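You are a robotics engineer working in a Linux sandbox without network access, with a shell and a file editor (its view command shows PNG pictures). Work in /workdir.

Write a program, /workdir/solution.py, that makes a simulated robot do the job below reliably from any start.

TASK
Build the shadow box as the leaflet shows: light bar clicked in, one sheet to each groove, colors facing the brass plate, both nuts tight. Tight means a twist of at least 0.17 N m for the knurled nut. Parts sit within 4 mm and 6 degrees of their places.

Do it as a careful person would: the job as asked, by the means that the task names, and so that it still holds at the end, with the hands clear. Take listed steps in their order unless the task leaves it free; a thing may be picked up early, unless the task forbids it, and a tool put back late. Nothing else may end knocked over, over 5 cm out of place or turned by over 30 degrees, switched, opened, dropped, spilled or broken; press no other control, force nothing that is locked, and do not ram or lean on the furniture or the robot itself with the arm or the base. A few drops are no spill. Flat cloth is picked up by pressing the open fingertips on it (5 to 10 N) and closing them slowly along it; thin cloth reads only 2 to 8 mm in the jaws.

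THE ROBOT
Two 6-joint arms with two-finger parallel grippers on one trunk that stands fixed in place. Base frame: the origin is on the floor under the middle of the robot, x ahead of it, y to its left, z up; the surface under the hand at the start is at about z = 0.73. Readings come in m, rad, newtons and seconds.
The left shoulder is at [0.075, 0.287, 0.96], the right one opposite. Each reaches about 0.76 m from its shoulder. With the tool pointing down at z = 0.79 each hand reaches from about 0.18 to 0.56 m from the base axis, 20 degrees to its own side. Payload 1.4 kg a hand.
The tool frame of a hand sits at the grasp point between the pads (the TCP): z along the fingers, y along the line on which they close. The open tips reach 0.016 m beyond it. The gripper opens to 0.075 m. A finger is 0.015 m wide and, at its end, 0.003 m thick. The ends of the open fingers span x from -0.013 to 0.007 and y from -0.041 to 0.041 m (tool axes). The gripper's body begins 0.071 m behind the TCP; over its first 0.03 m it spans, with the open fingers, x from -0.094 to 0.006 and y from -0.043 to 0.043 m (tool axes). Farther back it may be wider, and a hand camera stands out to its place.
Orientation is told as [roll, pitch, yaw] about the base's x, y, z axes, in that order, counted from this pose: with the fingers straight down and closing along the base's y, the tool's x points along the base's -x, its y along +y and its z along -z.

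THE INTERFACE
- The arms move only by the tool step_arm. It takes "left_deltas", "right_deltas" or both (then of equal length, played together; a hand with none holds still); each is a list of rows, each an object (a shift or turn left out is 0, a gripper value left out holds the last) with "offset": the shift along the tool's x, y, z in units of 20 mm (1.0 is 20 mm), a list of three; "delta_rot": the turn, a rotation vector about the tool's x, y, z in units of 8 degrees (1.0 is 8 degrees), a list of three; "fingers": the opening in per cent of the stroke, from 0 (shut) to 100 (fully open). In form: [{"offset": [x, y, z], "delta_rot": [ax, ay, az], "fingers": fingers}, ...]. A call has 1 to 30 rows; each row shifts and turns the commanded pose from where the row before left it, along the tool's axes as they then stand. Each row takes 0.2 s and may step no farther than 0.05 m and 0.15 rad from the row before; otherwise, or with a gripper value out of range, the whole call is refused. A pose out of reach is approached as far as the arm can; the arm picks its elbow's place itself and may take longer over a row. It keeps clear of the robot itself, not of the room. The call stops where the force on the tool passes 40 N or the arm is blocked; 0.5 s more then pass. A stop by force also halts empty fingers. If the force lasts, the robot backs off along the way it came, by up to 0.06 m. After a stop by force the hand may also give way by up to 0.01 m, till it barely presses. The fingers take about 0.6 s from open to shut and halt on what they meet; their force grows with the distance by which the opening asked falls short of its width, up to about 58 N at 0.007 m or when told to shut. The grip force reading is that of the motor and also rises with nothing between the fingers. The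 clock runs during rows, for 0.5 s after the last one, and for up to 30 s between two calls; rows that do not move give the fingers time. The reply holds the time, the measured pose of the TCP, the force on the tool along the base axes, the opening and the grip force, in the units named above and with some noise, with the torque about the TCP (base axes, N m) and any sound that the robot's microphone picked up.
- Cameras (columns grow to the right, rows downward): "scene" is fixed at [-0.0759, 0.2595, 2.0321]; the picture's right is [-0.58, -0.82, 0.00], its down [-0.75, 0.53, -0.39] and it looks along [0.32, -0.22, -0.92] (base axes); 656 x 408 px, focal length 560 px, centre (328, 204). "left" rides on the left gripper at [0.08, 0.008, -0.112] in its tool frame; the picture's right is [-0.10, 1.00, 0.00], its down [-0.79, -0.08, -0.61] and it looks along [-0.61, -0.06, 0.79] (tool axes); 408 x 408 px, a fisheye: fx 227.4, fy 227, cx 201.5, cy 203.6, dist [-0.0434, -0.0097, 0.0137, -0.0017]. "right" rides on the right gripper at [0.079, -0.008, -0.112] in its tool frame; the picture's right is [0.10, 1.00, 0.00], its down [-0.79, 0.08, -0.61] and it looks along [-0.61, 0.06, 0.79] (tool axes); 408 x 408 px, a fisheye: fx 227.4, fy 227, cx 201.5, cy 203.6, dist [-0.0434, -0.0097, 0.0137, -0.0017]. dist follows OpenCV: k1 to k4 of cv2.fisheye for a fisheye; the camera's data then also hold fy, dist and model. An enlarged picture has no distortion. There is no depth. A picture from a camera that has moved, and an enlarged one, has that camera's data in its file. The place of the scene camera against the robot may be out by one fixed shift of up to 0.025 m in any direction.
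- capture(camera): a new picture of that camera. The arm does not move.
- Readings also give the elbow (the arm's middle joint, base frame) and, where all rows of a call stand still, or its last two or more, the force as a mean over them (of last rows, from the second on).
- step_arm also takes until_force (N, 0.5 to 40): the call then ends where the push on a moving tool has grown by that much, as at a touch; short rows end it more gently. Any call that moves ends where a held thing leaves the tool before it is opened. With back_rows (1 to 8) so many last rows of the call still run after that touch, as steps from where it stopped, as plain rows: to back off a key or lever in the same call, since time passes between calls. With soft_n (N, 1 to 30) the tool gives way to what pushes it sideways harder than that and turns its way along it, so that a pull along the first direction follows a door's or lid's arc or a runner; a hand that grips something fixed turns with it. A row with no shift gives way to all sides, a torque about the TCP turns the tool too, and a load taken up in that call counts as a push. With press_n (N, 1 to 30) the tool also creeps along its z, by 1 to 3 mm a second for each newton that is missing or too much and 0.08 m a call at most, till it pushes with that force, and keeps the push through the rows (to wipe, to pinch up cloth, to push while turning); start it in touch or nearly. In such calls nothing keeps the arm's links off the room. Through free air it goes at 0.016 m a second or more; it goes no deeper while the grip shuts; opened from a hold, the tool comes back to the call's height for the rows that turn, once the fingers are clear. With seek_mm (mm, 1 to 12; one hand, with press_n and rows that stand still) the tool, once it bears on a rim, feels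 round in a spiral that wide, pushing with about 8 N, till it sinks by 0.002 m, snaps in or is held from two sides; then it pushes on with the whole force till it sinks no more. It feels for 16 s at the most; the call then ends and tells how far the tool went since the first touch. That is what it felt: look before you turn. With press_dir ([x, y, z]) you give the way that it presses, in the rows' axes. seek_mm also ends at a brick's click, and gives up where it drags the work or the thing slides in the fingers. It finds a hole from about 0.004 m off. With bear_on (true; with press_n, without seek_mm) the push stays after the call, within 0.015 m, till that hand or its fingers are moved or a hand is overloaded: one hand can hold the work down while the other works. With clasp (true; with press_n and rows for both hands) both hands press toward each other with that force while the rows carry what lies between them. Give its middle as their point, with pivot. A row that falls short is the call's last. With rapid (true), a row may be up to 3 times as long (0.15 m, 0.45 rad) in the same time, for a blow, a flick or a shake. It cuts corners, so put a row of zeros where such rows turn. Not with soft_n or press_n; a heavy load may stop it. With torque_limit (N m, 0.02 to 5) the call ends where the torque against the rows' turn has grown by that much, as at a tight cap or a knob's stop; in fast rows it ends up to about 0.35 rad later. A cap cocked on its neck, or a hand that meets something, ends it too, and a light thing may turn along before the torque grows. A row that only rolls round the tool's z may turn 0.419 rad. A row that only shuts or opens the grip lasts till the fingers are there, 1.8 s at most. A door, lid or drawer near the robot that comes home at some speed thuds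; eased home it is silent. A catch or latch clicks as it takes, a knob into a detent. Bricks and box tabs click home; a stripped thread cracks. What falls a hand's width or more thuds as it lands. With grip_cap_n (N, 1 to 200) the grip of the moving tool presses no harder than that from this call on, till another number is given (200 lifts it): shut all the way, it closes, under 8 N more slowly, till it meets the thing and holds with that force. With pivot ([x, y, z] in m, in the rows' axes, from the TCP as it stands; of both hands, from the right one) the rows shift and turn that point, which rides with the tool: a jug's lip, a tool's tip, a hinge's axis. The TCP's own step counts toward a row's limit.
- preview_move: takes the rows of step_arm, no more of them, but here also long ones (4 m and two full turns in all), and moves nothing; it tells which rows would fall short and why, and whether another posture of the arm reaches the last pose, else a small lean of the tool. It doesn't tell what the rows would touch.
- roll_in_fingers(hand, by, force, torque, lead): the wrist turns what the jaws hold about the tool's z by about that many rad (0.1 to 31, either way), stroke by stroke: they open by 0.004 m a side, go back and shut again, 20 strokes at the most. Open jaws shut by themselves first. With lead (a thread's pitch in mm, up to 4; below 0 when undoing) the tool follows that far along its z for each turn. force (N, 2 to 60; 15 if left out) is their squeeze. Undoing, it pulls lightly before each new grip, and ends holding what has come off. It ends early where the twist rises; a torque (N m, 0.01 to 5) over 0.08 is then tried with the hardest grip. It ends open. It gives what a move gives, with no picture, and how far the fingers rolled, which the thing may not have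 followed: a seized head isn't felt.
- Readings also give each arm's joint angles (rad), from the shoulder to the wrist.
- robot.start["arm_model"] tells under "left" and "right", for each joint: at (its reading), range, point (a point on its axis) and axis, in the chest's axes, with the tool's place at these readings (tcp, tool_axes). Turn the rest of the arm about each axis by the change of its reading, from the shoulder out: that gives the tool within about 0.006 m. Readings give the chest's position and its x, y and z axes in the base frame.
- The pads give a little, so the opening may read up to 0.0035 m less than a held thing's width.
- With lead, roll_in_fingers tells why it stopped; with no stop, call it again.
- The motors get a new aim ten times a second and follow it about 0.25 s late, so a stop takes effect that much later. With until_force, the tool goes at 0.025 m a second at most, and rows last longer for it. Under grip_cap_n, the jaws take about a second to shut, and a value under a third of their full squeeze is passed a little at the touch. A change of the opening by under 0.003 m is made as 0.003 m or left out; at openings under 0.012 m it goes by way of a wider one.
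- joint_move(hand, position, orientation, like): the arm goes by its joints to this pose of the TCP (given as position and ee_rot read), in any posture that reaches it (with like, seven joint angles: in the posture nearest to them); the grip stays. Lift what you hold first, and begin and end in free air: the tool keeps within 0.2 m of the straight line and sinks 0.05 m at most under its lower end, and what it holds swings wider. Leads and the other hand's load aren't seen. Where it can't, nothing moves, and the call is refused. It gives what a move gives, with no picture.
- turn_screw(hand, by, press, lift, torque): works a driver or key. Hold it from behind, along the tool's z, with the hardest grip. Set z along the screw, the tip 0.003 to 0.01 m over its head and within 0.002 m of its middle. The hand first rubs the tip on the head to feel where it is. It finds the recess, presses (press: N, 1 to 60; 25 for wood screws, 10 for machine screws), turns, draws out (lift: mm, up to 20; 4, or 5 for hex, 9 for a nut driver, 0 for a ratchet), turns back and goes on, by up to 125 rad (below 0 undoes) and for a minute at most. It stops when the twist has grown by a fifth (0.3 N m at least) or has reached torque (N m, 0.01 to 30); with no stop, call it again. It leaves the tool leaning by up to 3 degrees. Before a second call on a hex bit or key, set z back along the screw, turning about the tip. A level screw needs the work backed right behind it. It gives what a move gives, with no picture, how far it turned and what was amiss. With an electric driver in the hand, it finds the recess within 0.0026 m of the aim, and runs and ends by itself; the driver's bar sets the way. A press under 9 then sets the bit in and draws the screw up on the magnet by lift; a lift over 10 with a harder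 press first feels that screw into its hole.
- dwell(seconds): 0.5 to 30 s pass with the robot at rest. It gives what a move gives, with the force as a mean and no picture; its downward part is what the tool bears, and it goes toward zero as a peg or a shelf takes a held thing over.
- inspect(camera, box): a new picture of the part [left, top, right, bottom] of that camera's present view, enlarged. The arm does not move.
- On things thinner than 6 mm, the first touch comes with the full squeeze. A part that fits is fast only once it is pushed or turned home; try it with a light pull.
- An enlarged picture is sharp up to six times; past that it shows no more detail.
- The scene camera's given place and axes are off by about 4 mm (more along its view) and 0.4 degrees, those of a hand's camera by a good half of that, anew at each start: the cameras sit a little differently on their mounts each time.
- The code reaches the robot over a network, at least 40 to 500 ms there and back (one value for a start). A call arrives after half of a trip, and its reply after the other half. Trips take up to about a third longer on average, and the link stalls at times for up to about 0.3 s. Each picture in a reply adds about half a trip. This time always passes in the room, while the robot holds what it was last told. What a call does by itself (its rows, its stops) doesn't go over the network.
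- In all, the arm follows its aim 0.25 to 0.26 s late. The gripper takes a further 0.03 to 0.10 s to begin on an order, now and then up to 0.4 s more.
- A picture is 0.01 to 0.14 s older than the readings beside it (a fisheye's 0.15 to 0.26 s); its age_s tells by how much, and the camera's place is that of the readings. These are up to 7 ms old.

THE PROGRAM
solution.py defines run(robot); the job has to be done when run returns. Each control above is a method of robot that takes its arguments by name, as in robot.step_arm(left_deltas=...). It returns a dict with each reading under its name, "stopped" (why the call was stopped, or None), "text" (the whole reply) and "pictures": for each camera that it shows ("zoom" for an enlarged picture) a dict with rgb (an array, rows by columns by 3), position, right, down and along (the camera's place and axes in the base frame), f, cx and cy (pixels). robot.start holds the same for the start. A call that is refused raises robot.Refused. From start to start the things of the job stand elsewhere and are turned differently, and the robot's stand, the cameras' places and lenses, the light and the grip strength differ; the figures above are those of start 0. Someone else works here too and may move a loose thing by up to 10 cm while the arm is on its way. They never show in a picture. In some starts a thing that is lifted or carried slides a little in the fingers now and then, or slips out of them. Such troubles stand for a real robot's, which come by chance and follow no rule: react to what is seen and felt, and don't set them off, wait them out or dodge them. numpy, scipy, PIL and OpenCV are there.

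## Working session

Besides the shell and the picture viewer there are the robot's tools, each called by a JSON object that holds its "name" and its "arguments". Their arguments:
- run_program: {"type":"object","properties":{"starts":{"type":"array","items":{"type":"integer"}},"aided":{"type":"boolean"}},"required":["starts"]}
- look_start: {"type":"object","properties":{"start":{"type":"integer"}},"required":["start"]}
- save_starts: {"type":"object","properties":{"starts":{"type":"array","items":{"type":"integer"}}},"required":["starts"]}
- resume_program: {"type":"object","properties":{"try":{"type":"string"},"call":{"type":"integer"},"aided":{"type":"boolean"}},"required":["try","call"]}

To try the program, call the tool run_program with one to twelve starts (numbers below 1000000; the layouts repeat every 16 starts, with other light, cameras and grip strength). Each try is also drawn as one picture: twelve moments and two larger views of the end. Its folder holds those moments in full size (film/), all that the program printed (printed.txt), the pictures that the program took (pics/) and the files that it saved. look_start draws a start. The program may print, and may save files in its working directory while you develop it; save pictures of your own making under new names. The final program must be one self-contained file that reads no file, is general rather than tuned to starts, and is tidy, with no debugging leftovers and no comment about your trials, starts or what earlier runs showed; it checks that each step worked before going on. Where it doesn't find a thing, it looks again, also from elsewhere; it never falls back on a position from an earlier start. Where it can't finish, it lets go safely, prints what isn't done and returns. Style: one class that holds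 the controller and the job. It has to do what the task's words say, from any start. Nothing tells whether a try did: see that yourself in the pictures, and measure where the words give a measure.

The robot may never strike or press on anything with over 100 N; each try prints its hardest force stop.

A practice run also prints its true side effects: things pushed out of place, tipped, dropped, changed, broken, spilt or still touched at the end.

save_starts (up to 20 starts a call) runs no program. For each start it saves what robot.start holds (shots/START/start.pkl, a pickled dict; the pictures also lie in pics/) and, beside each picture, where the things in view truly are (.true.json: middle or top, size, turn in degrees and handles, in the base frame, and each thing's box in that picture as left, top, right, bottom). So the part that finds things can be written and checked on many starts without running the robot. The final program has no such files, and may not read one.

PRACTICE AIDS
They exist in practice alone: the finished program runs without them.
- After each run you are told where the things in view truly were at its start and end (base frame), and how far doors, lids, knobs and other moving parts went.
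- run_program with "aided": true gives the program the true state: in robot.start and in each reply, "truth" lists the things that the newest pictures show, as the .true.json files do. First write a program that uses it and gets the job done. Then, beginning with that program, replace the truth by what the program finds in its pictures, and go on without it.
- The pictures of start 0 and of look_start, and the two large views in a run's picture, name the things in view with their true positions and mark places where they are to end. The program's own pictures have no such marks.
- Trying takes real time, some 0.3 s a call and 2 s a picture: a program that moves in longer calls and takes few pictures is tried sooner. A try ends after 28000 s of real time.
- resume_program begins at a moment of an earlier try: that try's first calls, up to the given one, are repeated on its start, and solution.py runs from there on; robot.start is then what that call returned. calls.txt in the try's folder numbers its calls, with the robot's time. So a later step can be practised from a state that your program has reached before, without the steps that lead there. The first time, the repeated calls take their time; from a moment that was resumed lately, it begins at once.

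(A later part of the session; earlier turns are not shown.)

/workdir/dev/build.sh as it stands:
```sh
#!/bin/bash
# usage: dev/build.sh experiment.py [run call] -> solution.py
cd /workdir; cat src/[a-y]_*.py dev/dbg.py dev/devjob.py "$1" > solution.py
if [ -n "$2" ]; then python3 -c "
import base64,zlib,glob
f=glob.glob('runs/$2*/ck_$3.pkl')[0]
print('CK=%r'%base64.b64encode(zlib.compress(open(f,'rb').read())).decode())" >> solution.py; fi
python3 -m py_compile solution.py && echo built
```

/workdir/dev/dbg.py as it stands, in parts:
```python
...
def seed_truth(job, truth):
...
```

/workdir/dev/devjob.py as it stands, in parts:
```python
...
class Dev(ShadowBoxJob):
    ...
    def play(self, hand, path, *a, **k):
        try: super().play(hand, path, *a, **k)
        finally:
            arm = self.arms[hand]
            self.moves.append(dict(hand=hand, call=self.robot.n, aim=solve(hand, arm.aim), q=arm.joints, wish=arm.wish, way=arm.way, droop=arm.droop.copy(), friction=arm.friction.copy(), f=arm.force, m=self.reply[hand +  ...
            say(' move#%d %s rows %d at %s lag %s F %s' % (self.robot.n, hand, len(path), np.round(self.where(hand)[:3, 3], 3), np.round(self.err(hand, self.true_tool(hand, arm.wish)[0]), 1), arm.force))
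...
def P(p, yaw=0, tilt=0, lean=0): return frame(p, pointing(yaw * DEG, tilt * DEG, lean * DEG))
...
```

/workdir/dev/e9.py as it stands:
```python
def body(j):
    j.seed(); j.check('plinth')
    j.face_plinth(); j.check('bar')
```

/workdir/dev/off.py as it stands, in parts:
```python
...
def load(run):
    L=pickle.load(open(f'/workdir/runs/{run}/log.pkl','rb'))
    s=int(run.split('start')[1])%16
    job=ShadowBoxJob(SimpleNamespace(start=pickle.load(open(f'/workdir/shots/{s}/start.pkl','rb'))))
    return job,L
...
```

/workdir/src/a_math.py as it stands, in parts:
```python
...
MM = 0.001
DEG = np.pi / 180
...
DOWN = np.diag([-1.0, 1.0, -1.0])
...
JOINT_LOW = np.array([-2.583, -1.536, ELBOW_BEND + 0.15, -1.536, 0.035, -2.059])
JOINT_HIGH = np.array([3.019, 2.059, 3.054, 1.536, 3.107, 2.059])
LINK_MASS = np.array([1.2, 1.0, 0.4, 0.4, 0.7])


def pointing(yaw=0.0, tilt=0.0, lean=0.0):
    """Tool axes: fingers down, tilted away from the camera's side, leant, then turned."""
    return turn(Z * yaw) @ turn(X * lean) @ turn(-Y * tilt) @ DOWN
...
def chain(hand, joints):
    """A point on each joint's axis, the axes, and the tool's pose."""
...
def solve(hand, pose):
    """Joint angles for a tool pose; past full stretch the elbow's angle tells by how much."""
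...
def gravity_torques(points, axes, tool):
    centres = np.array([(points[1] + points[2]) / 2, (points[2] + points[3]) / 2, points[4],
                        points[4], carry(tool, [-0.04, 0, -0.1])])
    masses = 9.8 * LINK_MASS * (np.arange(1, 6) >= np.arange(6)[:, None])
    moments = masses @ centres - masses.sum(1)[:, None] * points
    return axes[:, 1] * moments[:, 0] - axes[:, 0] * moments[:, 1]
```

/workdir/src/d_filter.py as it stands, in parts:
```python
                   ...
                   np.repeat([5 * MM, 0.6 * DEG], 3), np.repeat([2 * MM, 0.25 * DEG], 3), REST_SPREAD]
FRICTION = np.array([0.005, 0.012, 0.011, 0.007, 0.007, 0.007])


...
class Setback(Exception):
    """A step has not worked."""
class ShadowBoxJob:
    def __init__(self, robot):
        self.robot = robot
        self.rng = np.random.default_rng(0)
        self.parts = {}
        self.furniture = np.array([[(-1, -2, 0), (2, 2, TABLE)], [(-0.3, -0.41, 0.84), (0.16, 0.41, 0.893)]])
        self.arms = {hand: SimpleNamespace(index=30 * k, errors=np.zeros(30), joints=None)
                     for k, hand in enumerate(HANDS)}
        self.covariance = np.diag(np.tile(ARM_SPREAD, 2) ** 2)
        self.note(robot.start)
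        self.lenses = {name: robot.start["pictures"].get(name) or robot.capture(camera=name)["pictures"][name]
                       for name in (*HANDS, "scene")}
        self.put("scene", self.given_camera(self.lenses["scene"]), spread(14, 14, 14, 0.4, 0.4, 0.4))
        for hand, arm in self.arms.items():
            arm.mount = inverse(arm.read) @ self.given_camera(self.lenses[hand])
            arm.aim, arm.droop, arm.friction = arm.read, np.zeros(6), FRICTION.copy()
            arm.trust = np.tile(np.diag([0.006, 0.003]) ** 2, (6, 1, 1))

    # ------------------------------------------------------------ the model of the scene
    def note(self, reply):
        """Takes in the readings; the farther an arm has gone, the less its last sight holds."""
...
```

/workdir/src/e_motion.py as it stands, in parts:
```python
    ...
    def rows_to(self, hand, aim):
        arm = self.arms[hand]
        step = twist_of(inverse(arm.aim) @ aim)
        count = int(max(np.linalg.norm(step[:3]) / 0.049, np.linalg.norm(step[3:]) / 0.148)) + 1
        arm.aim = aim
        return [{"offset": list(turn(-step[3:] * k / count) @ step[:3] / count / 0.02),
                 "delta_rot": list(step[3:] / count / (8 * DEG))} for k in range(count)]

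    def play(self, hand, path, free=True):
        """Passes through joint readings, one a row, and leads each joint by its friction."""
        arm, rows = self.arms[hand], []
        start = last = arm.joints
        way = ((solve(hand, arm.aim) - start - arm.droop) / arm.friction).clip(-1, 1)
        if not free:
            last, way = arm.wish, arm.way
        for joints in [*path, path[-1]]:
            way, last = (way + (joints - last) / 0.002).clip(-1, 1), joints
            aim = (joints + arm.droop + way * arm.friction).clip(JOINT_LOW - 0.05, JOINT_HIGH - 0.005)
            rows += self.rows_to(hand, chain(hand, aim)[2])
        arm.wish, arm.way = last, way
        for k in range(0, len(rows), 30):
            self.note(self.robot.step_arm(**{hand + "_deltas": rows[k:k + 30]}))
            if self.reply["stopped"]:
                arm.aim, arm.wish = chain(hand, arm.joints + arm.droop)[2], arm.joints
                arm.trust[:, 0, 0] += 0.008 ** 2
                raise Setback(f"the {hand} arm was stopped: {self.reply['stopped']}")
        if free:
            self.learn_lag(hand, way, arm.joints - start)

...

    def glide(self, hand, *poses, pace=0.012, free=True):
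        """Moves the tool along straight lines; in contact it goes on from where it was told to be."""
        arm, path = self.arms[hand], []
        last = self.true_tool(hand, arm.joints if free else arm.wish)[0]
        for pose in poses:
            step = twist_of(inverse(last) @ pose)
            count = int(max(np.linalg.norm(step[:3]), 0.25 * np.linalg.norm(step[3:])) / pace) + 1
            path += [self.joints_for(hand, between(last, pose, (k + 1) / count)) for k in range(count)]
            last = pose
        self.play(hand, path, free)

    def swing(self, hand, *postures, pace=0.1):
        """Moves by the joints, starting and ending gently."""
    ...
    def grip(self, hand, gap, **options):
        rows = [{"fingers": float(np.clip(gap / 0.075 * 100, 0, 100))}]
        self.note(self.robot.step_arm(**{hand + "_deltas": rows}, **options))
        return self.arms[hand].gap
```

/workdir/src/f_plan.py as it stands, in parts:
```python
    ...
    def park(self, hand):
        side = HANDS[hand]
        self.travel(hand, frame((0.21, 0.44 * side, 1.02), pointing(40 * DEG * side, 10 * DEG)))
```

View /workdir/tmp/m.png

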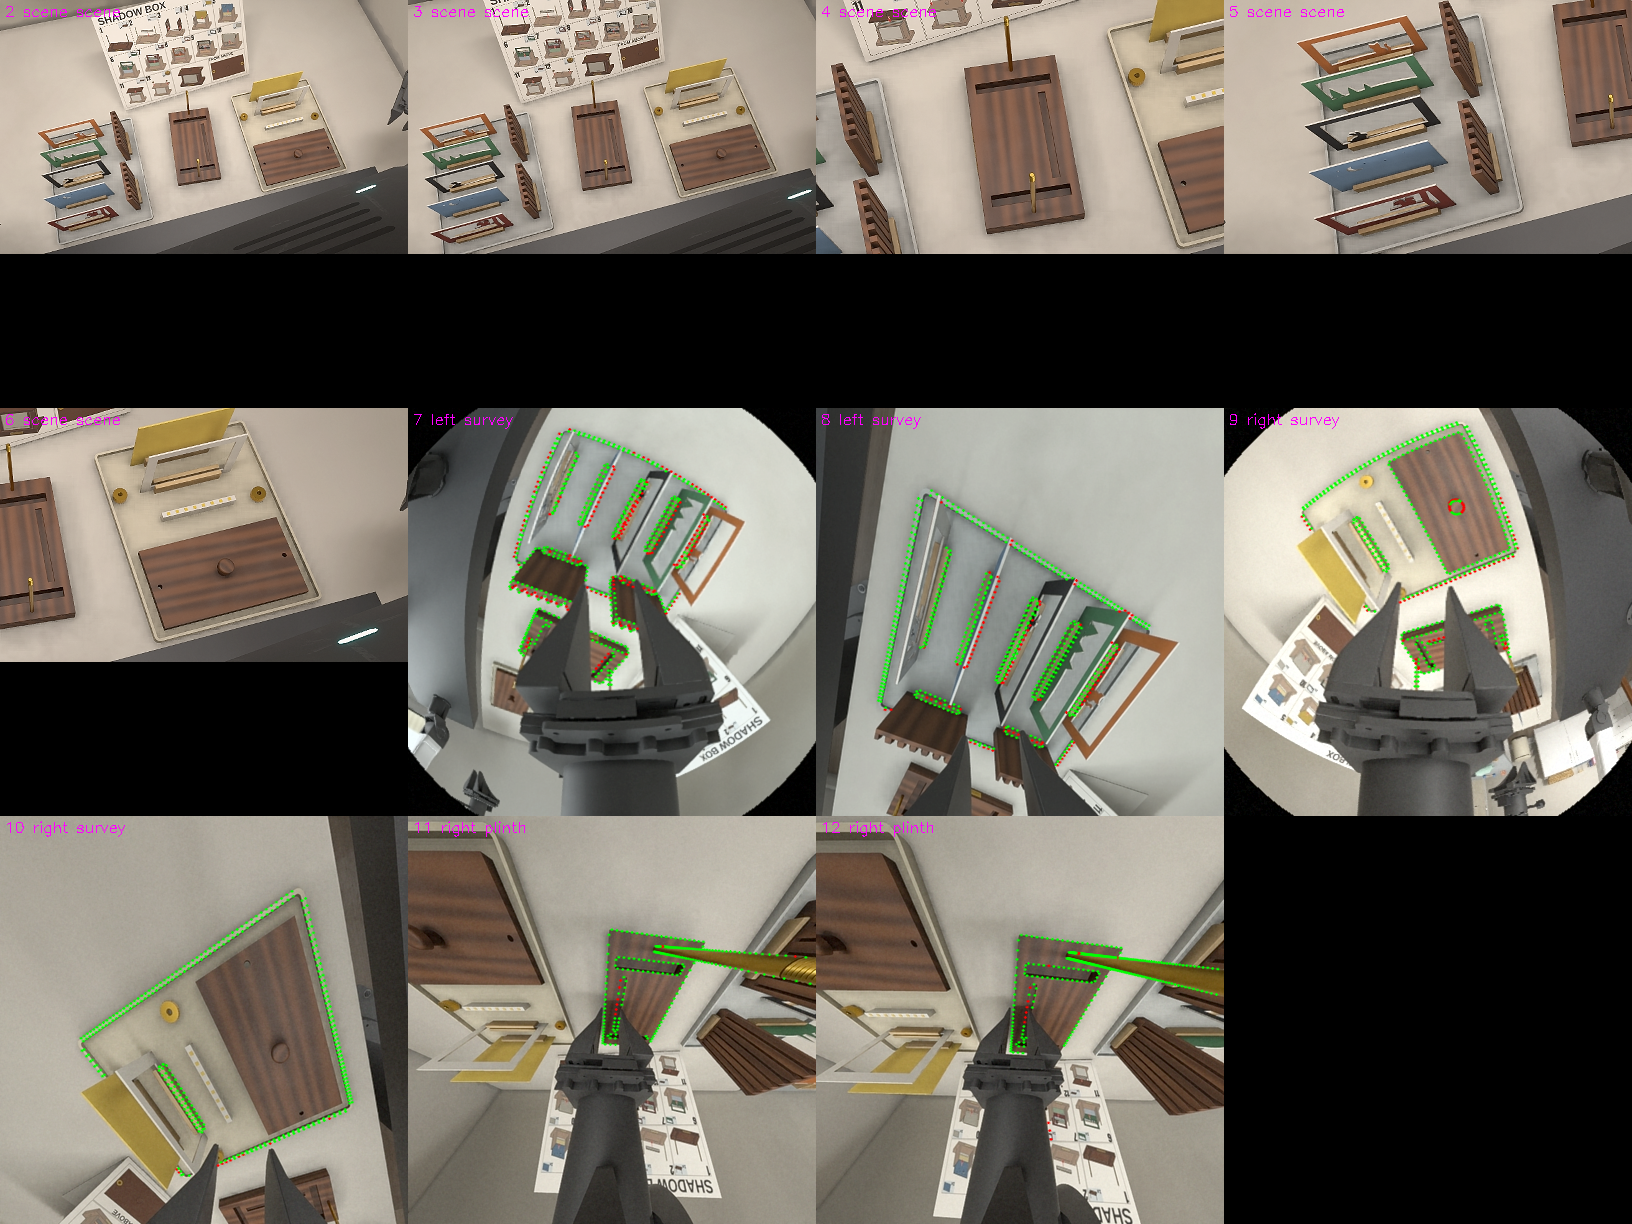

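```bash
cd /workdir; cat > tmp/mv.py <<'E'
import pickle,sys,numpy as np,glob
np.set_printoptions(precision=1,suppress=True,linewidth=200,formatter={'float':'{:5.1f}'.format})
M=pickle.load(open(glob.glob(f'runs/{sys.argv[1]}*/moves.pkl')[0],'rb'))
for m in M:
    if len(sys.argv)>2 and not int(sys.argv[2])<=m['call']<=int(sys.argv[3]): continue
    print(m['call'],m['hand'][0],'way',m['way'],'aim-q',(m['aim']-m['q'])*1e3,'q-wish',(m['q']-m['wish'])*1e3,'droop',m['droop']*1e3,'fr',m['friction']*1e3)
E
python3 tmp/mv.py 012; cat dev/e5.py | head -30; python3 - <<'E'
import pickle,numpy as np
for s in range(16):
    p=pickle.load(open(f'/workdir/shots/{s}/start.pkl','rb'))['pictures']['scene'];print(s,np.round(p['position'],2),np.round(p['along'],2),p['f'],p['rgb'].shape)
E
```

```text
4 l way [ -1.0  -1.0   1.0   1.0  -0.4  -1.0] aim-q [  1.0 -10.1  13.2   1.4  -3.8  -1.0] q-wish [ -6.0  -1.9  -2.2   5.6   1.0  -6.0] droop [  4.6   1.5   1.7  -4.3   0.0   4.7] fr [  4.3  11.8  11.2   6.4   7.0   6.3]
7 r way [ -1.0  -1.0   1.0   1.0  -1.0  -1.0] aim-q [ -2.4 -14.5  11.6   3.2  -4.5  -2.2] q-wish [ -2.6   2.5  -0.6   3.8  -2.5  -4.8] droop [  2.0  -1.9   0.5  -2.9   1.9   3.6] fr [  4.7  12.3  11.1   6.5   6.7   6.4]
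15 l way [  1.0   1.0  -1.0   1.0   1.0  -1.0] aim-q [ 10.9  18.4 -20.7   9.0   3.5  -4.9] q-wish [ -2.0  -5.2  11.1  -6.9   3.5   3.2] droop [  5.9   4.9  -5.6   1.0  -2.9   2.2] fr [  4.7  12.9  13.6   6.5   6.7   6.4]
18 r way [  1.0   1.0  -1.0   1.0   1.0  -1.0] aim-q [  4.0   8.2  -9.4   4.7   8.6  -1.7] q-wish [  2.7   2.2  -1.2  -1.0   0.0  -1.1] droop [  0.2  -3.3   1.2  -2.1   1.9   4.4] fr [  4.1  11.8  10.8   6.6   6.7   6.4]
21 l way [ -1.0  -1.0   1.0  -1.0  -1.0   1.0] aim-q [  0.4  -3.1   7.1  -9.4  -5.3  13.4] q-wish [  0.7  -4.9   0.9   3.9  -4.3  -4.8] droop [  5.4   8.2  -6.2  -1.6  -0.1   5.4] fr [  4.8  12.2  13.5   7.4   5.8   7.5]
23 r way [  1.0   1.0  -1.0  -1.0  -1.0   1.0] aim-q [  2.3  20.7  -8.4   1.2  -3.9   5.2] q-wish [  2.0 -12.2  -1.1  -9.8  -0.8   5.6] droop [ -1.3   5.7   2.1   4.3   2.5   0.7] fr [  4.0  12.4  10.8   4.4   6.6   5.2]
25 r way [  1.0   1.0   0.5  -1.0  -1.0   0.6] aim-q [  3.6  15.1   3.3  -2.7  -5.7   2.7] q-wish [ -0.9   2.9   4.1   2.6   1.6   1.3] droop [ -0.9   4.3   2.1   3.3   1.8   0.7] fr [  4.0  12.3  10.8   4.7   6.7   5.2]
27 r way [  1.0   1.0   1.0  -1.0  -1.0  -0.2] aim-q [  2.1  29.8  10.3 -30.4  -6.5  -0.1] q-wish [  1.1 -13.1   2.5  29.0   1.6  -0.4] droop [ -1.3   9.3   0.8  -6.6   1.2   0.7] fr [  4.0  12.6  10.1   6.8   6.8   5.2]
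def run(robot):
    b=B(robot);rng=np.random.default_rng(1);D=[]
    for h,s in(('left',1),('right',-1)):
        b.go(h,[0.3,0.33*s,1.0],ori(0,-10))
    h='right'
    p0=np.array([.33,-.1,.95]);Ra=ori(90,-20)
    b.go(h,p0,Ra);q0=ik(h,p0,Ra)
    bv=np.array([.008,.016,.014,.011,.010,.011])
    modes={'none':[0],
      'a':[(-1)**k*a for k,a in enumerate(np.linspace(2.,.5,10))]+[0],
      'b':[(-1)**k*a for k,a in enumerate(np.linspace(1.4,.5,7)) for _ in(0,1)]+[0],
      'c':[(-1)**k*a for k,a in enumerate(np.linspace(1.3,.7,10))]+[0],
      'd':[(-1)**k*a for k,a in enumerate(np.linspace(3,.5,16))]+[0]}
    for k in range(14):
        for m,seq in modes.items():
            q=ik(h,p0+rng.normal(size=3)*.005,rotv(rng.normal(size=3)*.02)@Ra)
            play(b,h,[q]+[q+a*bv for a in seq])
            D.append((m,q,ik(h,*b.pose(h)),b.pose(h)[0]-fk(h,q)[0]))
    R=[]
    for a in list(np.arange(0,.05,.004))+list(np.arange(.05,-.03,-.004)):
        play(b,h,[q0+a*np.array([1,1,-1,1,1,1])]);R.append((a,ik(h,*b.pose(h))-q0,b.r[h+'_force']))
    pickle.dump((D,R),open('fr.pkl','wb'))
0 [-0.08  0.26  2.03] [ 0.32 -0.22 -0.92] 560.5 (408, 656, 3)
1 [ 0.12 -0.47  1.62] [ 0.29  0.5  -0.82] 401.6 (408, 656, 3)
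2 [-0.02  0.21  2.06] [ 0.28 -0.15 -0.95] 560.5 (408, 656, 3)
3 [0.11 0.66 1.35] [ 0.4  -0.69 -0.6 ] 523.0 (408, 656, 3)
4 [-0.42  1.49  2.18] [ 0.42 -0.68 -0.6 ] 560.5 (408, 656, 3)
5 [-0.13  0.49  1.89] [ 0.38 -0.4  -0.84] 560.5 (408, 656, 3)
6 [-0.19  0.74  2.24] [ 0.36 -0.44 -0.82] 560.5 (408, 656, 3)
7 [0.2  0.14 1.75] [ 0.25 -0.23 -0.94] 411.8 (408, 656, 3)
8 [-0.12 -0.7   1.37] [ 0.52  0.65 -0.55] 510.1 (408, 656, 3)
9 [0.08 0.3  1.74] [ 0.24 -0.26 -0.93] 370.0 (408, 656, 3)
10 [-0.05 -0.61  1.92] [ 0.37  0.45 -0.81] 560.5 (408, 656, 3)
11 [0.11 1.   1.63] [ 0.29 -0.73 -0.62] 560.5 (408, 656, 3)
12 [ 0.22 -0.65  1.56] [ 0.29  0.6  -0.75] 423.3 (408, 656, 3)
13 [-0.06 -0.67  1.91] [ 0.33  0.43 -0.84] 560.5 (408, 656, 3)
14 [0.01 0.05 1.71] [ 0.4  -0.1  -0.91] 560.5 (408, 656, 3)
15 [-0.04  0.96  1.59] [ 0.34 -0.74 -0.58] 560.5 (408, 656, 3)
```

```bash
cd /workdir; cat > dev/e10.py <<'E'
def body(j):
    h='right'; R=[]
    def rec(tag):
        a=j.arms[h]; R.append(dict(tag=tag,aim=solve(h,a.aim),aimT=a.aim,q=a.joints,qr=j.reply[h+'_joint angles'],f=a.force,m=j.reply[h+'_torque'],t=j.reply['t']))
    def raw(q,n):
        a=j.arms[h];q0=solve(h,a.aim);rows=[]
        for k in range(n): rows+=j.rows_to(h,chain(h,q0+(q-q0)*(k+1)/n)[2])
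        j.note(j.robot.step_arm(right_deltas=rows))
    j.robot.capture(camera='scene'); seed_truth(j, list({(t['name'], tuple(t['centre'])): t for t in j.robot.start['truth'] + j.robot.truth}.values()))
    rec('start'); j.note(j.robot.step_arm(right_deltas=[{}])); rec('still')
    j.grip(h,.01);j.park('left')
    rng=np.random.default_rng(0)
    poses=[P([.33,-.05,.95],20,0),P([.45,-.3,.92],90,20),P([.25,-.4,1.0],-20,0),P([.3,-.1,.99],90,25),P([.4,-.45,.88],-60,0),P([.33,-.05,.95],20,0)]
    for p in poses:
        q=solve(h,p); d=np.sign(q-j.arms[h].joints)
        j.swing(h,q-d*.08); rec('swing')
        for k in range(2): j.note(j.robot.dwell(seconds=.7)); rec('dwell')
        for k in range(8): raw(solve(h,j.arms[h].aim)+d*.008,1); rec('step')
        for k in range(6): raw(solve(h,j.arms[h].aim)-d*.010,1); rec('back')
    p=poses[-1]; a=j.arms[h]
    j.note(j.robot.joint_move(hand=h,position=list(p[:3,3]),orientation=list(Rotation.from_matrix(p[:3,:3]@DOWN).as_euler('xyz'))));a.aim=p; rec('jm')
    j.note(j.robot.step_arm(right_deltas=[{}])); rec('still')
    for k in range(5): raw(solve(h,j.arms[h].aim)+d*.010,1); rec('step')
    for k in range(5): raw(solve(h,j.arms[h].aim)-d*.010,1); rec('back')
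    pickle.dump(R,open('servo.pkl','wb'))
E
dev/build.sh dev/e10.py
```

```text
built
```

{"name": "run_program", "arguments": {"starts": [14], "aided": true}}

```text
start 14: the program ran to its end; ended at 140 s after 118 calls; force stops 0; side effects: none; picture: runs/013_start14/film.png
truly, at the start (base frame, m): shadow box plinth middle [0.379, -0.006, 0.813], turned 175.0 degrees; grooved side middle [0.284, 0.189, 0.801], turned -89.0 degrees; grooved side middle [0.434, 0.192, 0.801], turned -89.0 degrees; rabbit paper-cut middle [0.359, 0.323, 0.791], turned -89.0 degrees; cat paper-cut middle [0.483, 0.326, 0.791], turned -89.0 degrees; squirrel paper-cut middle [0.235, 0.32, 0.791], turned -89.0 degrees; fir paper-cut middle [0.421, 0.324, 0.791], turned -89.0 degrees; moon paper-cut middle [0.296, 0.322, 0.791], turned -89.0 degrees; front pane middle [0.433, -0.289, 0.791], turned -90.0 degrees; back board middle [0.483, -0.289, 0.791], turned -90.0 degrees; shadow box lid middle [0.271, -0.289, 0.753], turned -90.0 degrees; light bar middle [0.378, -0.289, 0.744], turned -90.0 degrees; knurled nut middle [0.43, -0.178, 0.742], turned 145.0 degrees; knurled nut middle [0.378, -0.39, 0.742], turned 90.0 degrees; woodwork tray middle [0.354, -0.289, 0.742], turned -90.0 degrees; paper-cut tray middle [0.357, 0.285, 0.742], turned -89.0 degrees
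truly, at the end (base frame, m): shadow box plinth middle [0.379, -0.006, 0.813], turned 175.0 degrees; grooved side middle [0.284, 0.189, 0.801], turned -89.0 degrees; grooved side middle [0.434, 0.192, 0.801], turned -89.0 degrees; rabbit paper-cut middle [0.359, 0.323, 0.791], turned -89.0 degrees; cat paper-cut middle [0.483, 0.326, 0.791], turned -89.0 degrees; squirrel paper-cut middle [0.235, 0.32, 0.791], turned -89.0 degrees; fir paper-cut middle [0.421, 0.324, 0.791], turned -89.0 degrees; moon paper-cut middle [0.296, 0.322, 0.791], turned -89.0 degrees; front pane middle [0.433, -0.289, 0.791], turned -90.0 degrees; back board middle [0.483, -0.289, 0.791], turned -90.0 degrees; shadow box lid middle [0.271, -0.289, 0.753], turned -90.0 degrees; light bar middle [0.378, -0.289, 0.744], turned -90.0 degrees; knurled nut middle [0.43, -0.178, 0.742], turned 145.0 degrees; knurled nut middle [0.378, -0.39, 0.742], turned 90.0 degrees; woodwork tray middle [0.354, -0.289, 0.742], turned -90.0 degrees; shadow box leaflet middle [0.662, -0.029, 0.863], turned -86.0 degrees
```

```bash
cd /workdir; cat > tmp/sv.py <<'E'
import sys;sys.path.insert(0,'dev')
from off import *
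R=pickle.load(open('runs/013_start14/servo.pkl','rb'))
last=None
import matplotlib; matplotlib.use('Agg'); import matplotlib.pyplot as plt
A=np.array([r['aim']-r['q'] for r in R])*1e3
T=[]
for r in R:
    p,a,t=chain('right',r['q']);T.append(a@np.array(r['m'])+np.cross(a,t[:3,3]-p)@r['f'])
T=np.array(T);dq=np.diff([r['q'] for r in R],axis=0)*1e3
fig,ax=plt.subplots(6,1,figsize=(16,13))
for k in range(6):
    ax[k].plot(A[:,k],'.-');kp=[80,80,80,10,10,10][k];ax[k].plot(-T[:,k]/kp*1e3,'x',alpha=.5);ax[k].grid();ax[k].set_ylim(-30,30)
    for i,r in enumerate(R):
        if r['tag'] in('swing','jm'): ax[k].axvline(i,c='k')
plt.tight_layout();plt.savefig('tmp/m.png',dpi=90)
E
python3 tmp/sv.py; cat runs/013_start14/log.txt | tail -5
```

```text
 move#39 right rows 18 at [ 0.3  -0.39  1.  ] lag [ 0.6  1.2  0.6  0.1 -0.3  0.6] F [1.4 0.6 1.4]
 move#56 right rows 14 at [ 0.31 -0.13  1.03] lag [ 0.6  0.9  3.8  0.2 -0.4 -0.1] F [0.8 0.5 0.9]
 move#73 right rows 20 at [ 0.38 -0.4   0.9 ] lag [-0.5 -1.9 -0.5  0.   0.1  0.1] F [-0.5  0.6  0.8]
 move#90 right rows 13 at [ 0.34 -0.06  0.96] lag [-1.8  2.4 -1.2  0.4  0.4  0. ] F [ 2.   0.5 -1.1]
end t=140Traceback (most recent call last):
  File "/workdir/tmp/sv.py", line 5, in <module>
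    import matplotlib; matplotlib.use('Agg'); import matplotlib.pyplot as plt
    ^^^^^^^^^^^^^^^^^
ModuleNotFoundError: No module named 'matplotlib'
```

View /workdir/tmp/m.png

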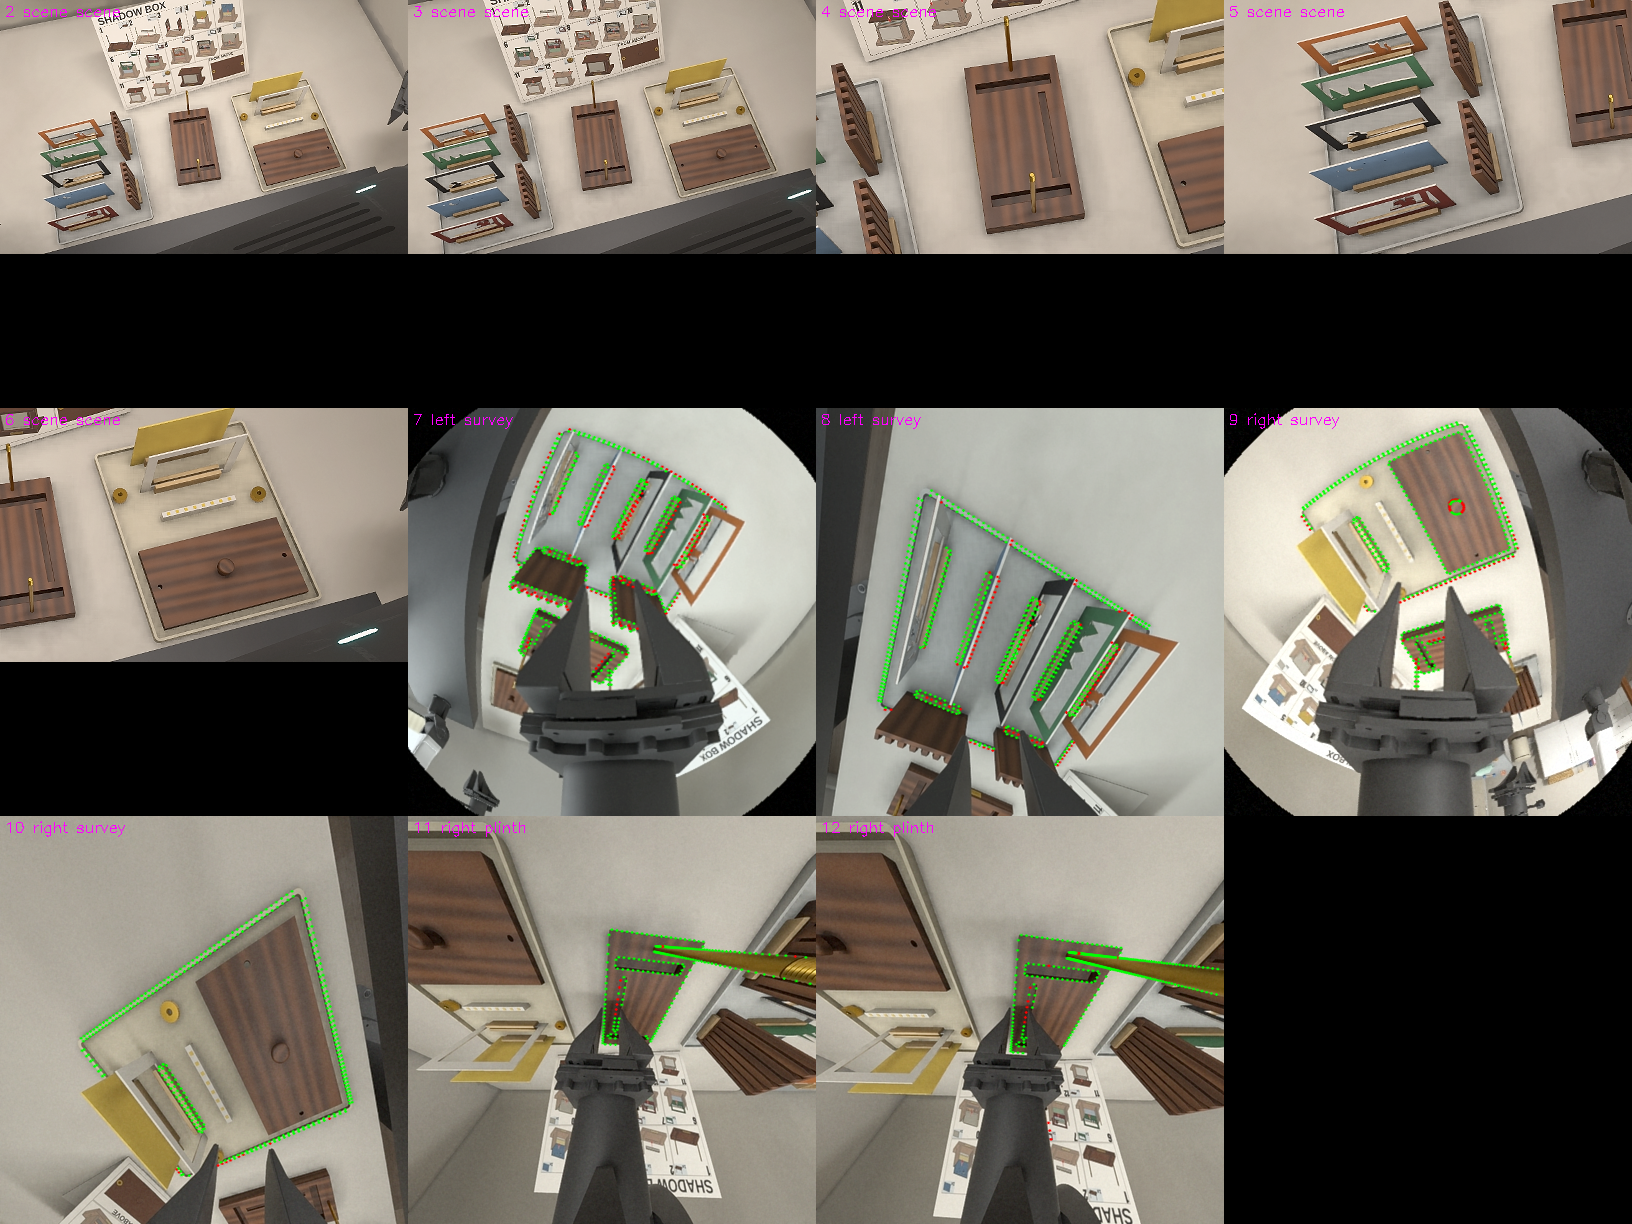

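```bash
cd /workdir; cat >> dev/off.py <<'E'
def plot(series,lim,marks=(),W=1500,H=170,grid=10):
    im=np.full((H,W,3),255,np.uint8);n=len(series[0]);fx=lambda i:int(20+i*(W-30)/n);fy=lambda v:int(np.clip(H/2-v/lim*H/2,-5,H+5))
    for v in np.arange(-(lim//grid)*grid,lim,grid): cv2.line(im,(0,fy(v)),(W,fy(v)),(0,0,0) if v==0 else (210,210,210));cv2.putText(im,'%g'%v,(0,fy(v)),0,.3,(0,0,0))
    for i in marks: cv2.line(im,(fx(i),0),(fx(i),H),(0,160,0))
    for s,c in zip(series,[(200,0,0),(0,0,255),(0,160,0),(160,0,160)]):
        for i,v in enumerate(s): cv2.circle(im,(fx(i),fy(v)),2,c,-1)
    im[-2:]=0;return im
E
python3 - <<'E'
s=open('/workdir/tmp/sv.py').read()
s=s.replace("import matplotlib; matplotlib.use('Agg'); import matplotlib.pyplot as plt\n","")
s=s[:s.index('fig,ax')]+'''
mk=[i for i,r in enumerate(R) if r['tag'] in('swing','jm')]
cv2.imwrite('tmp/m.png',np.vstack([plot([A[:,k],-T[:,k]/[80,80,80,10,10,10][k]*1e3],25,mk) for k in range(6)]))
'''
open('/workdir/tmp/sv.py','w').write(s)
E
python3 tmp/sv.py
```

```text
(no output)
```

View /workdir/tmp/m.png

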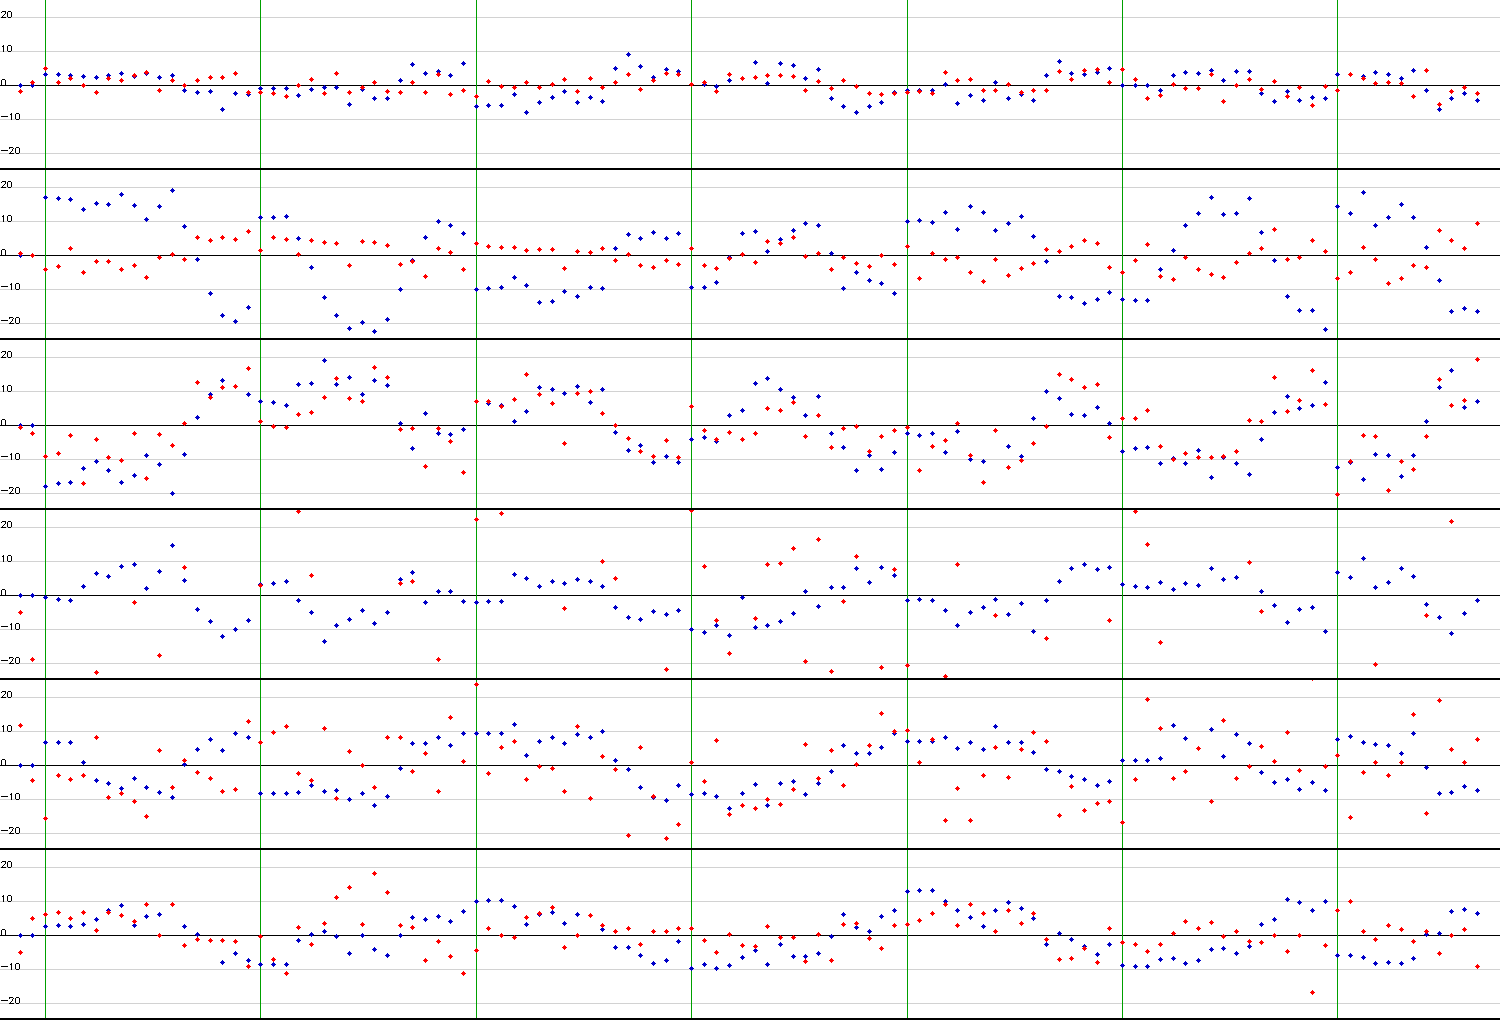

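```bash
cd /workdir; cat > tmp/sv2.py <<'E'
import sys;sys.path.insert(0,'dev')
from off import *
R=pickle.load(open('runs/013_start14/servo.pkl','rb'))
mk=[i for i,r in enumerate(R) if r['tag']=='swing']
D=[];C=[];G=[]
for i in mk:
    for a,b in((i+7,i+11),(i+14,i+17)):
        A=np.array([r['aim']-r['q'] for r in R[a:b]]);m=A.mean(0);A=(A-m)*np.sqrt(len(A)/(len(A)-1))
        p,ax,t=chain('right',R[a]['q']);J=np.c_[np.cross(ax,t[:3,3]-p),ax].T
        D+=list(A*1e3);C+=list(A@J.T*1e3)
        G.append(m*1e3)
    print('tq',gravity_torques(p,ax,t).round(1),'mid',(G[-1]+G[-2])/2,'half',abs(G[-1]-G[-2])/2)
D=np.array(D);C=np.array(C)
print(D.std(0));print(np.corrcoef(D.T));print(C.std(0));print(np.corrcoef(C.T))
print(np.array([r['q']-np.array(r['qr'])[[0,1,3,4,5,6]] for r in R[10:20]])*1e3)
E
python3 tmp/sv2.py
```

```text
tq [ 0.  9.  5.  0. -0.  0.] mid [-0.68 -1.52 -1.42 -0.93  0.04 -0.56] half [ 3.42 16.09 12.51  9.03  7.07  6.44]
tq [ 0.   8.9  4.8 -0.1  0.1 -0. ] mid [ 0.35 -6.2   4.85 -3.11 -1.1   0.73] half [ 4.06 14.57  7.06  3.23  8.87  4.68]
tq [ 0.   4.9  5.   0.1  0.  -0. ] mid [-0.16 -2.29 -0.52 -0.71 -0.18 -0.82] half [3.72 8.3  9.89 4.33 8.5  5.07]
tq [0.  5.  5.4 0.5 0.1 0. ] mid [ 0.08 -0.79 -1.3   0.91 -0.1  -0.4 ] half [4.57 8.24 8.73 4.83 5.97 4.89]
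tq [ 0.   8.8  4.6 -0.1  0.  -0. ] mid [ 0.62 -2.21 -0.51  1.51  1.1   1.67] half [ 3.28 10.61  3.28  6.62  6.07  5.69]
tq [ 0.   8.8  5.   0.1  0.  -0. ] mid [-0.31 -1.84 -2.46  0.25  0.26  2.27] half [ 3.71 16.29 10.19  6.52  6.82  6.62]
[1.68 2.24 3.11 2.94 2.3  2.16]
[[ 1.   -0.11 -0.04  0.11  0.66  0.42]
 [-0.11  1.   -0.85  0.75 -0.03 -0.04]
 [-0.04 -0.85  1.   -0.82 -0.06 -0.25]
 [ 0.11  0.75 -0.82  1.    0.19  0.2 ]
 [ 0.66 -0.03 -0.06  0.19  1.    0.27]
 [ 0.42 -0.04 -0.25  0.2   0.27  1.  ]]
[0.48 0.45 0.41 2.05 2.61 2.08]
[[ 1.   -0.28  0.15  0.13 -0.44 -0.02]
 [-0.28  1.    0.18  0.04  0.05  0.31]
 [ 0.15  0.18  1.    0.08 -0.29 -0.28]
 [ 0.13  0.04  0.08  1.   -0.24 -0.1 ]
 [-0.44  0.05 -0.29 -0.24  1.   -0.12]
 [-0.02  0.31 -0.28 -0.1  -0.12  1.  ]]
[[-0.18  0.79  0.02  0.22  0.5  -0.32]
 [ 0.18  0.01 -0.15 -0.67  0.83  0.02]
 [ 0.35 -0.75  2.41 -1.28  1.32 -0.81]
 [-0.2  -0.27  0.76 -0.16 -0.48 -0.37]
 [ 1.33  1.49 -0.14  0.55  0.27 -0.82]
 [-0.95 -0.47 -0.8  -1.02  0.22 -0.09]
 [ 0.35  0.04  2.07 -1.49  1.64 -0.69]
 [-1.37 -1.16  0.91 -0.59 -0.4  -1.5 ]
 [ 0.05 -0.41 -0.78 -1.37 -0.17 -0.24]
 [ 0.01  0.98 -2.33  2.24 -1.   -0.42]]
```

```bash
cd /workdir; cat >> tmp/sv2.py <<'E'
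print('----')
A=np.array([r['aim']-r['q'] for r in R]);T=[]
for r in R:
    p,a,t=chain('right',r['q']);T.append(a@np.array(r['m'])+np.cross(a,t[:3,3]-p)@r['f'])
T=np.array(T);K,res,_,_=np.linalg.lstsq(np.c_[A,np.ones(len(A))],T,rcond=None);print(K.T,np.sqrt(res/len(A)))
W=np.array([np.r_[r['f'],r['m']] for r in R]);print(W.std(0));print([ (r['tag'],list(r['f'])) for r in R[2:6]])
for m in pickle.load(open('runs/012_start14/moves.pkl','rb'))[-2:]:
    p,a,t=chain('right',m['q']);print(m['f'],m['m'],a@np.array(m['m'])+np.cross(a,t[:3,3]-p)@m['f'],(m['aim']-m['q'])*1e3)
E
python3 tmp/sv2.py | sed -n '/----/,$p'
```

```text
----
[[-20.21   2.28   2.07   3.2   -0.89   0.79  -0.  ]
 [  5.52   1.29 -18.51  -5.45   5.08  -0.84   0.01]
 [ 11.78  26.82 -31.06 -17.17  10.73  -1.98  -0.01]
 [  8.82  25.9  -15.2  -10.82   8.86  -1.05  -0.01]
 [  9.74  -0.67  -1.77  -2.7   -0.95   0.3    0.01]
 [  2.47  -0.53   1.6    1.49   0.22  -0.91  -0.  ]] [0.17 0.23 0.41 0.29 0.09 0.05]
[1.89 1.33 0.92 0.03 0.03 0.03]
[('swing', [np.float64(-1.1), np.float64(-2.1), np.float64(-0.9)]), ('dwell', [np.float64(-1.5), np.float64(-1.4), np.float64(-0.7)]), ('dwell', [np.float64(-0.9), np.float64(-1.2), np.float64(0.5)]), ('step', [np.float64(-3.8), np.float64(-2.8), np.float64(-1.3)])]
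[-0.6 -0.8 -0.1] [-0.06, 0.01, -0.04] [-0.12  0.24  0.41  0.27  0.09  0.  ] [ 3.59 15.15  3.35 -2.71 -5.67  2.67]
[-1.8 -1.7  6.5] [0.03, -0.07, -0.06] [-0.1  -1.96 -0.31  0.73 -0.14 -0.02] [  2.07  29.76  10.32 -30.4   -6.5   -0.07]
```

```bash
cd /workdir; python3 - <<'E'
p='/workdir/src/e_motion.py';s=open(p).read()
a=s.index('    def play(');b=s.index('    def glide(')
s=s[:a]+'''    def play(self, hand, path, free=True, push=(0, 0, 0)):
        """Passes through joint readings, one a row, leading the soft joints by what they lag."""
        arm, rows = self.arms[hand], []
        if free:
            arm.wish = arm.joints
        for count, joints in enumerate([*path, path[-1]]):
            arm.way, arm.wish = (arm.way + (joints - arm.wish) / 0.002).clip(-1, 1), joints
            strain = screws(hand, joints)[:3].T @ push / STIFFNESS * min((count + 1) / len(path), 1)
            aim = joints + lag_terms(hand, joints, arm.way) @ arm.lag + strain
            rows += self.rows_to(hand, chain(hand, aim.clip(JOINT_LOW - 0.05, JOINT_HIGH - 0.005))[2])
        for k in range(0, len(rows), 30):
            self.note(self.robot.step_arm(**{hand + "_deltas": rows[k:k + 30]}))
            if self.reply["stopped"]:
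                self.lose_aim(hand)
                raise Setback(f"the {hand} arm was stopped: {self.reply['stopped']}")
        if free:
            self.learn_lag(hand)

    def lose_aim(self, hand):
        """The robot has set the arm's aim by itself, to about where the arm stands."""
        arm = self.arms[hand]
        arm.aim, arm.wish, arm.way = arm.read, arm.joints, np.zeros(6)
        self.unlearn(hand, OFFSET, 0.0, 2 * LAG_SPREAD[OFFSET])

    def unlearn(self, hand, terms, value, doubt):
        arm, terms = self.arms[hand], np.arange(len(LAG_SPREAD))[terms]
        arm.lag[terms] = value
        arm.trust[terms] = arm.trust[:, terms] = 0
        arm.trust[terms, terms] = doubt ** 2

    def learn_lag(self, hand):
        """Each joint that has just slid shows how far it lags."""
        arm = self.arms[hand]
        slid = abs(arm.way) == 1
        terms = lag_terms(hand, arm.joints, arm.way)[slid]
        surprise = (solve(hand, arm.aim) - arm.joints)[slid] - terms @ arm.lag
        scatter = terms[:, OFFSET] * AIM_SCATTER
        arm.trust += np.diag(0.03 * LAG_SPREAD) ** 2
        expected = terms @ arm.trust @ terms.T + scatter @ scatter.T + np.eye(slid.sum()) * 0.0012 ** 2
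        expected *= max(1, surprise @ np.linalg.solve(expected, surprise) / 15)
        gain = np.linalg.solve(expected, terms @ arm.trust).T
        arm.lag += gain @ surprise
        arm.trust -= gain @ terms @ arm.trust

'''+s[b:]
s=s.replace("pace=0.012, free=True):","pace=0.012, free=True, push=(0, 0, 0)):").replace("self.play(hand, path, free)","self.play(hand, path, free, push)")
open(p,'w').write(s)

p='/workdir/src/a_math.py';s=open(p).read()
s=s.rstrip('\n')+'''


def screws(hand, joints):
    """How each joint shifts and turns the tool."""
    points, axes, tool = chain(hand, joints)
    return np.c_[np.cross(axes, tool[:3, 3] - points), axes].T


def lag_terms(hand, joints, way):
    """How far joints lag their aim: by friction, the aim's offset, own weight and the load."""
    torques, motions = gravity_torques(*chain(hand, joints)), screws(hand, joints)
    friction = np.diag(way * (FRICTION + FRICTION_PER_TORQUE * abs(torques)))
    offset = np.linalg.solve(motions.T @ motions + 1e-4 * np.eye(6), motions.T)
    return np.c_[friction, offset, np.diag(torques / STIFFNESS)[:, 1:3], motions[2] / STIFFNESS]
'''
s=s.replace('''LINK_MASS = np.array([1.2, 1.0, 0.4, 0.4, 0.7])
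''','''LINK_MASS = np.array([1.2, 1.0, 0.4, 0.4, 0.7])
STIFFNESS = np.array([80, 80, 80, 10, 10, 10])
FRICTION = np.array([0.004, 0.0005, 0.002, 0.0065, 0.007, 0.006])
FRICTION_PER_TORQUE = np.array([0, 0.0017, 0.0017, 0, 0, 0])
''')
open(p,'w').write(s)

p='/workdir/src/d_filter.py';s=open(p).read()
s=s.replace('''FRICTION = np.array([0.005, 0.012, 0.011, 0.007, 0.007, 0.007])
''','''# What makes an arm lag its aim, in the order of lag_terms.
OFFSET, WEIGHT = slice(6, 12), slice(14, 15)
LAG_SPREAD = np.r_[np.full(6, 0.3), np.repeat([1.5 * MM, 0.25 * DEG], 3), 0.04, 0.04, 0.5]
AIM_SCATTER = np.repeat([0.5 * MM, 0.13 * DEG], 3)
''')
s=s.replace('''            arm.aim, arm.droop, arm.friction = arm.read, np.zeros(6), FRICTION.copy()
            arm.trust = np.tile(np.diag([0.006, 0.003]) ** 2, (6, 1, 1))
''','''            arm.aim, arm.wish, arm.way = arm.read, arm.joints, np.zeros(6)
            arm.lag, arm.trust = np.r_[np.ones(6), np.zeros(9)], np.diag(LAG_SPREAD ** 2)
''')
open(p,'w').write(s)
p='/workdir/dev/devjob.py';s=open(p).read()
s=s.replace("droop=arm.droop.copy(), friction=arm.friction.copy()","lag=arm.lag.copy()")
open(p,'w').write(s)
p='/workdir/tmp/mv.py';s=open(p).read()
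s=s.replace("'droop',m['droop']*1e3,'fr',m['friction']*1e3","'fr',m['lag'][:6],'off',m['lag'][6:12]*1e3,'g',m['lag'][12:14]*100,'w',m['lag'][14:]")
open(p,'w').write(s)
E
dev/build.sh dev/e9.py
```

```text
built
```

{"name": "run_program", "arguments": {"starts": [14], "aided": true}}

```text
start 14: the program ran to its end; ended at 72 s after 46 calls; force stops 0; side effects: none; picture: runs/014_start14/film.png
truly, at the start (base frame, m): shadow box plinth middle [0.379, -0.006, 0.813], turned 175.0 degrees; grooved side middle [0.284, 0.189, 0.801], turned -89.0 degrees; grooved side middle [0.434, 0.192, 0.801], turned -89.0 degrees; rabbit paper-cut middle [0.359, 0.323, 0.791], turned -89.0 degrees; cat paper-cut middle [0.483, 0.326, 0.791], turned -89.0 degrees; squirrel paper-cut middle [0.235, 0.32, 0.791], turned -89.0 degrees; fir paper-cut middle [0.421, 0.324, 0.791], turned -89.0 degrees; moon paper-cut middle [0.296, 0.322, 0.791], turned -89.0 degrees; front pane middle [0.433, -0.289, 0.791], turned -90.0 degrees; back board middle [0.483, -0.289, 0.791], turned -90.0 degrees; shadow box lid middle [0.271, -0.289, 0.753], turned -90.0 degrees; light bar middle [0.378, -0.289, 0.744], turned -90.0 degrees; knurled nut middle [0.43, -0.178, 0.742], turned 145.0 degrees; knurled nut middle [0.378, -0.39, 0.742], turned 90.0 degrees; woodwork tray middle [0.354, -0.289, 0.742], turned -90.0 degrees; paper-cut tray middle [0.357, 0.285, 0.742], turned -89.0 degrees
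truly, at the end (base frame, m): shadow box plinth middle [0.295, -0.001, 0.813], turned -90.0 degrees; grooved side middle [0.284, 0.189, 0.801], turned -89.0 degrees; grooved side middle [0.434, 0.192, 0.801], turned -89.0 degrees; rabbit paper-cut middle [0.359, 0.323, 0.791], turned -89.0 degrees; cat paper-cut middle [0.483, 0.326, 0.791], turned -89.0 degrees; squirrel paper-cut middle [0.235, 0.32, 0.791], turned -89.0 degrees; fir paper-cut middle [0.421, 0.324, 0.791], turned -89.0 degrees; moon paper-cut middle [0.296, 0.322, 0.791], turned -89.0 degrees; front pane middle [0.433, -0.289, 0.791], turned -90.0 degrees; back board middle [0.483, -0.289, 0.791], turned -90.0 degrees; shadow box lid middle [0.271, -0.289, 0.753], turned -90.0 degrees; light bar middle [0.378, -0.289, 0.744], turned -90.0 degrees; knurled nut middle [0.43, -0.178, 0.742], turned 145.0 degrees; woodwork tray middle [0.354, -0.289, 0.742], turned -90.0 degrees; shadow box leaflet middle [0.662, -0.029, 0.863], turned -86.0 degrees; paper-cut tray middle [0.357, 0.285, 0.742], turned -89.0 degrees
```

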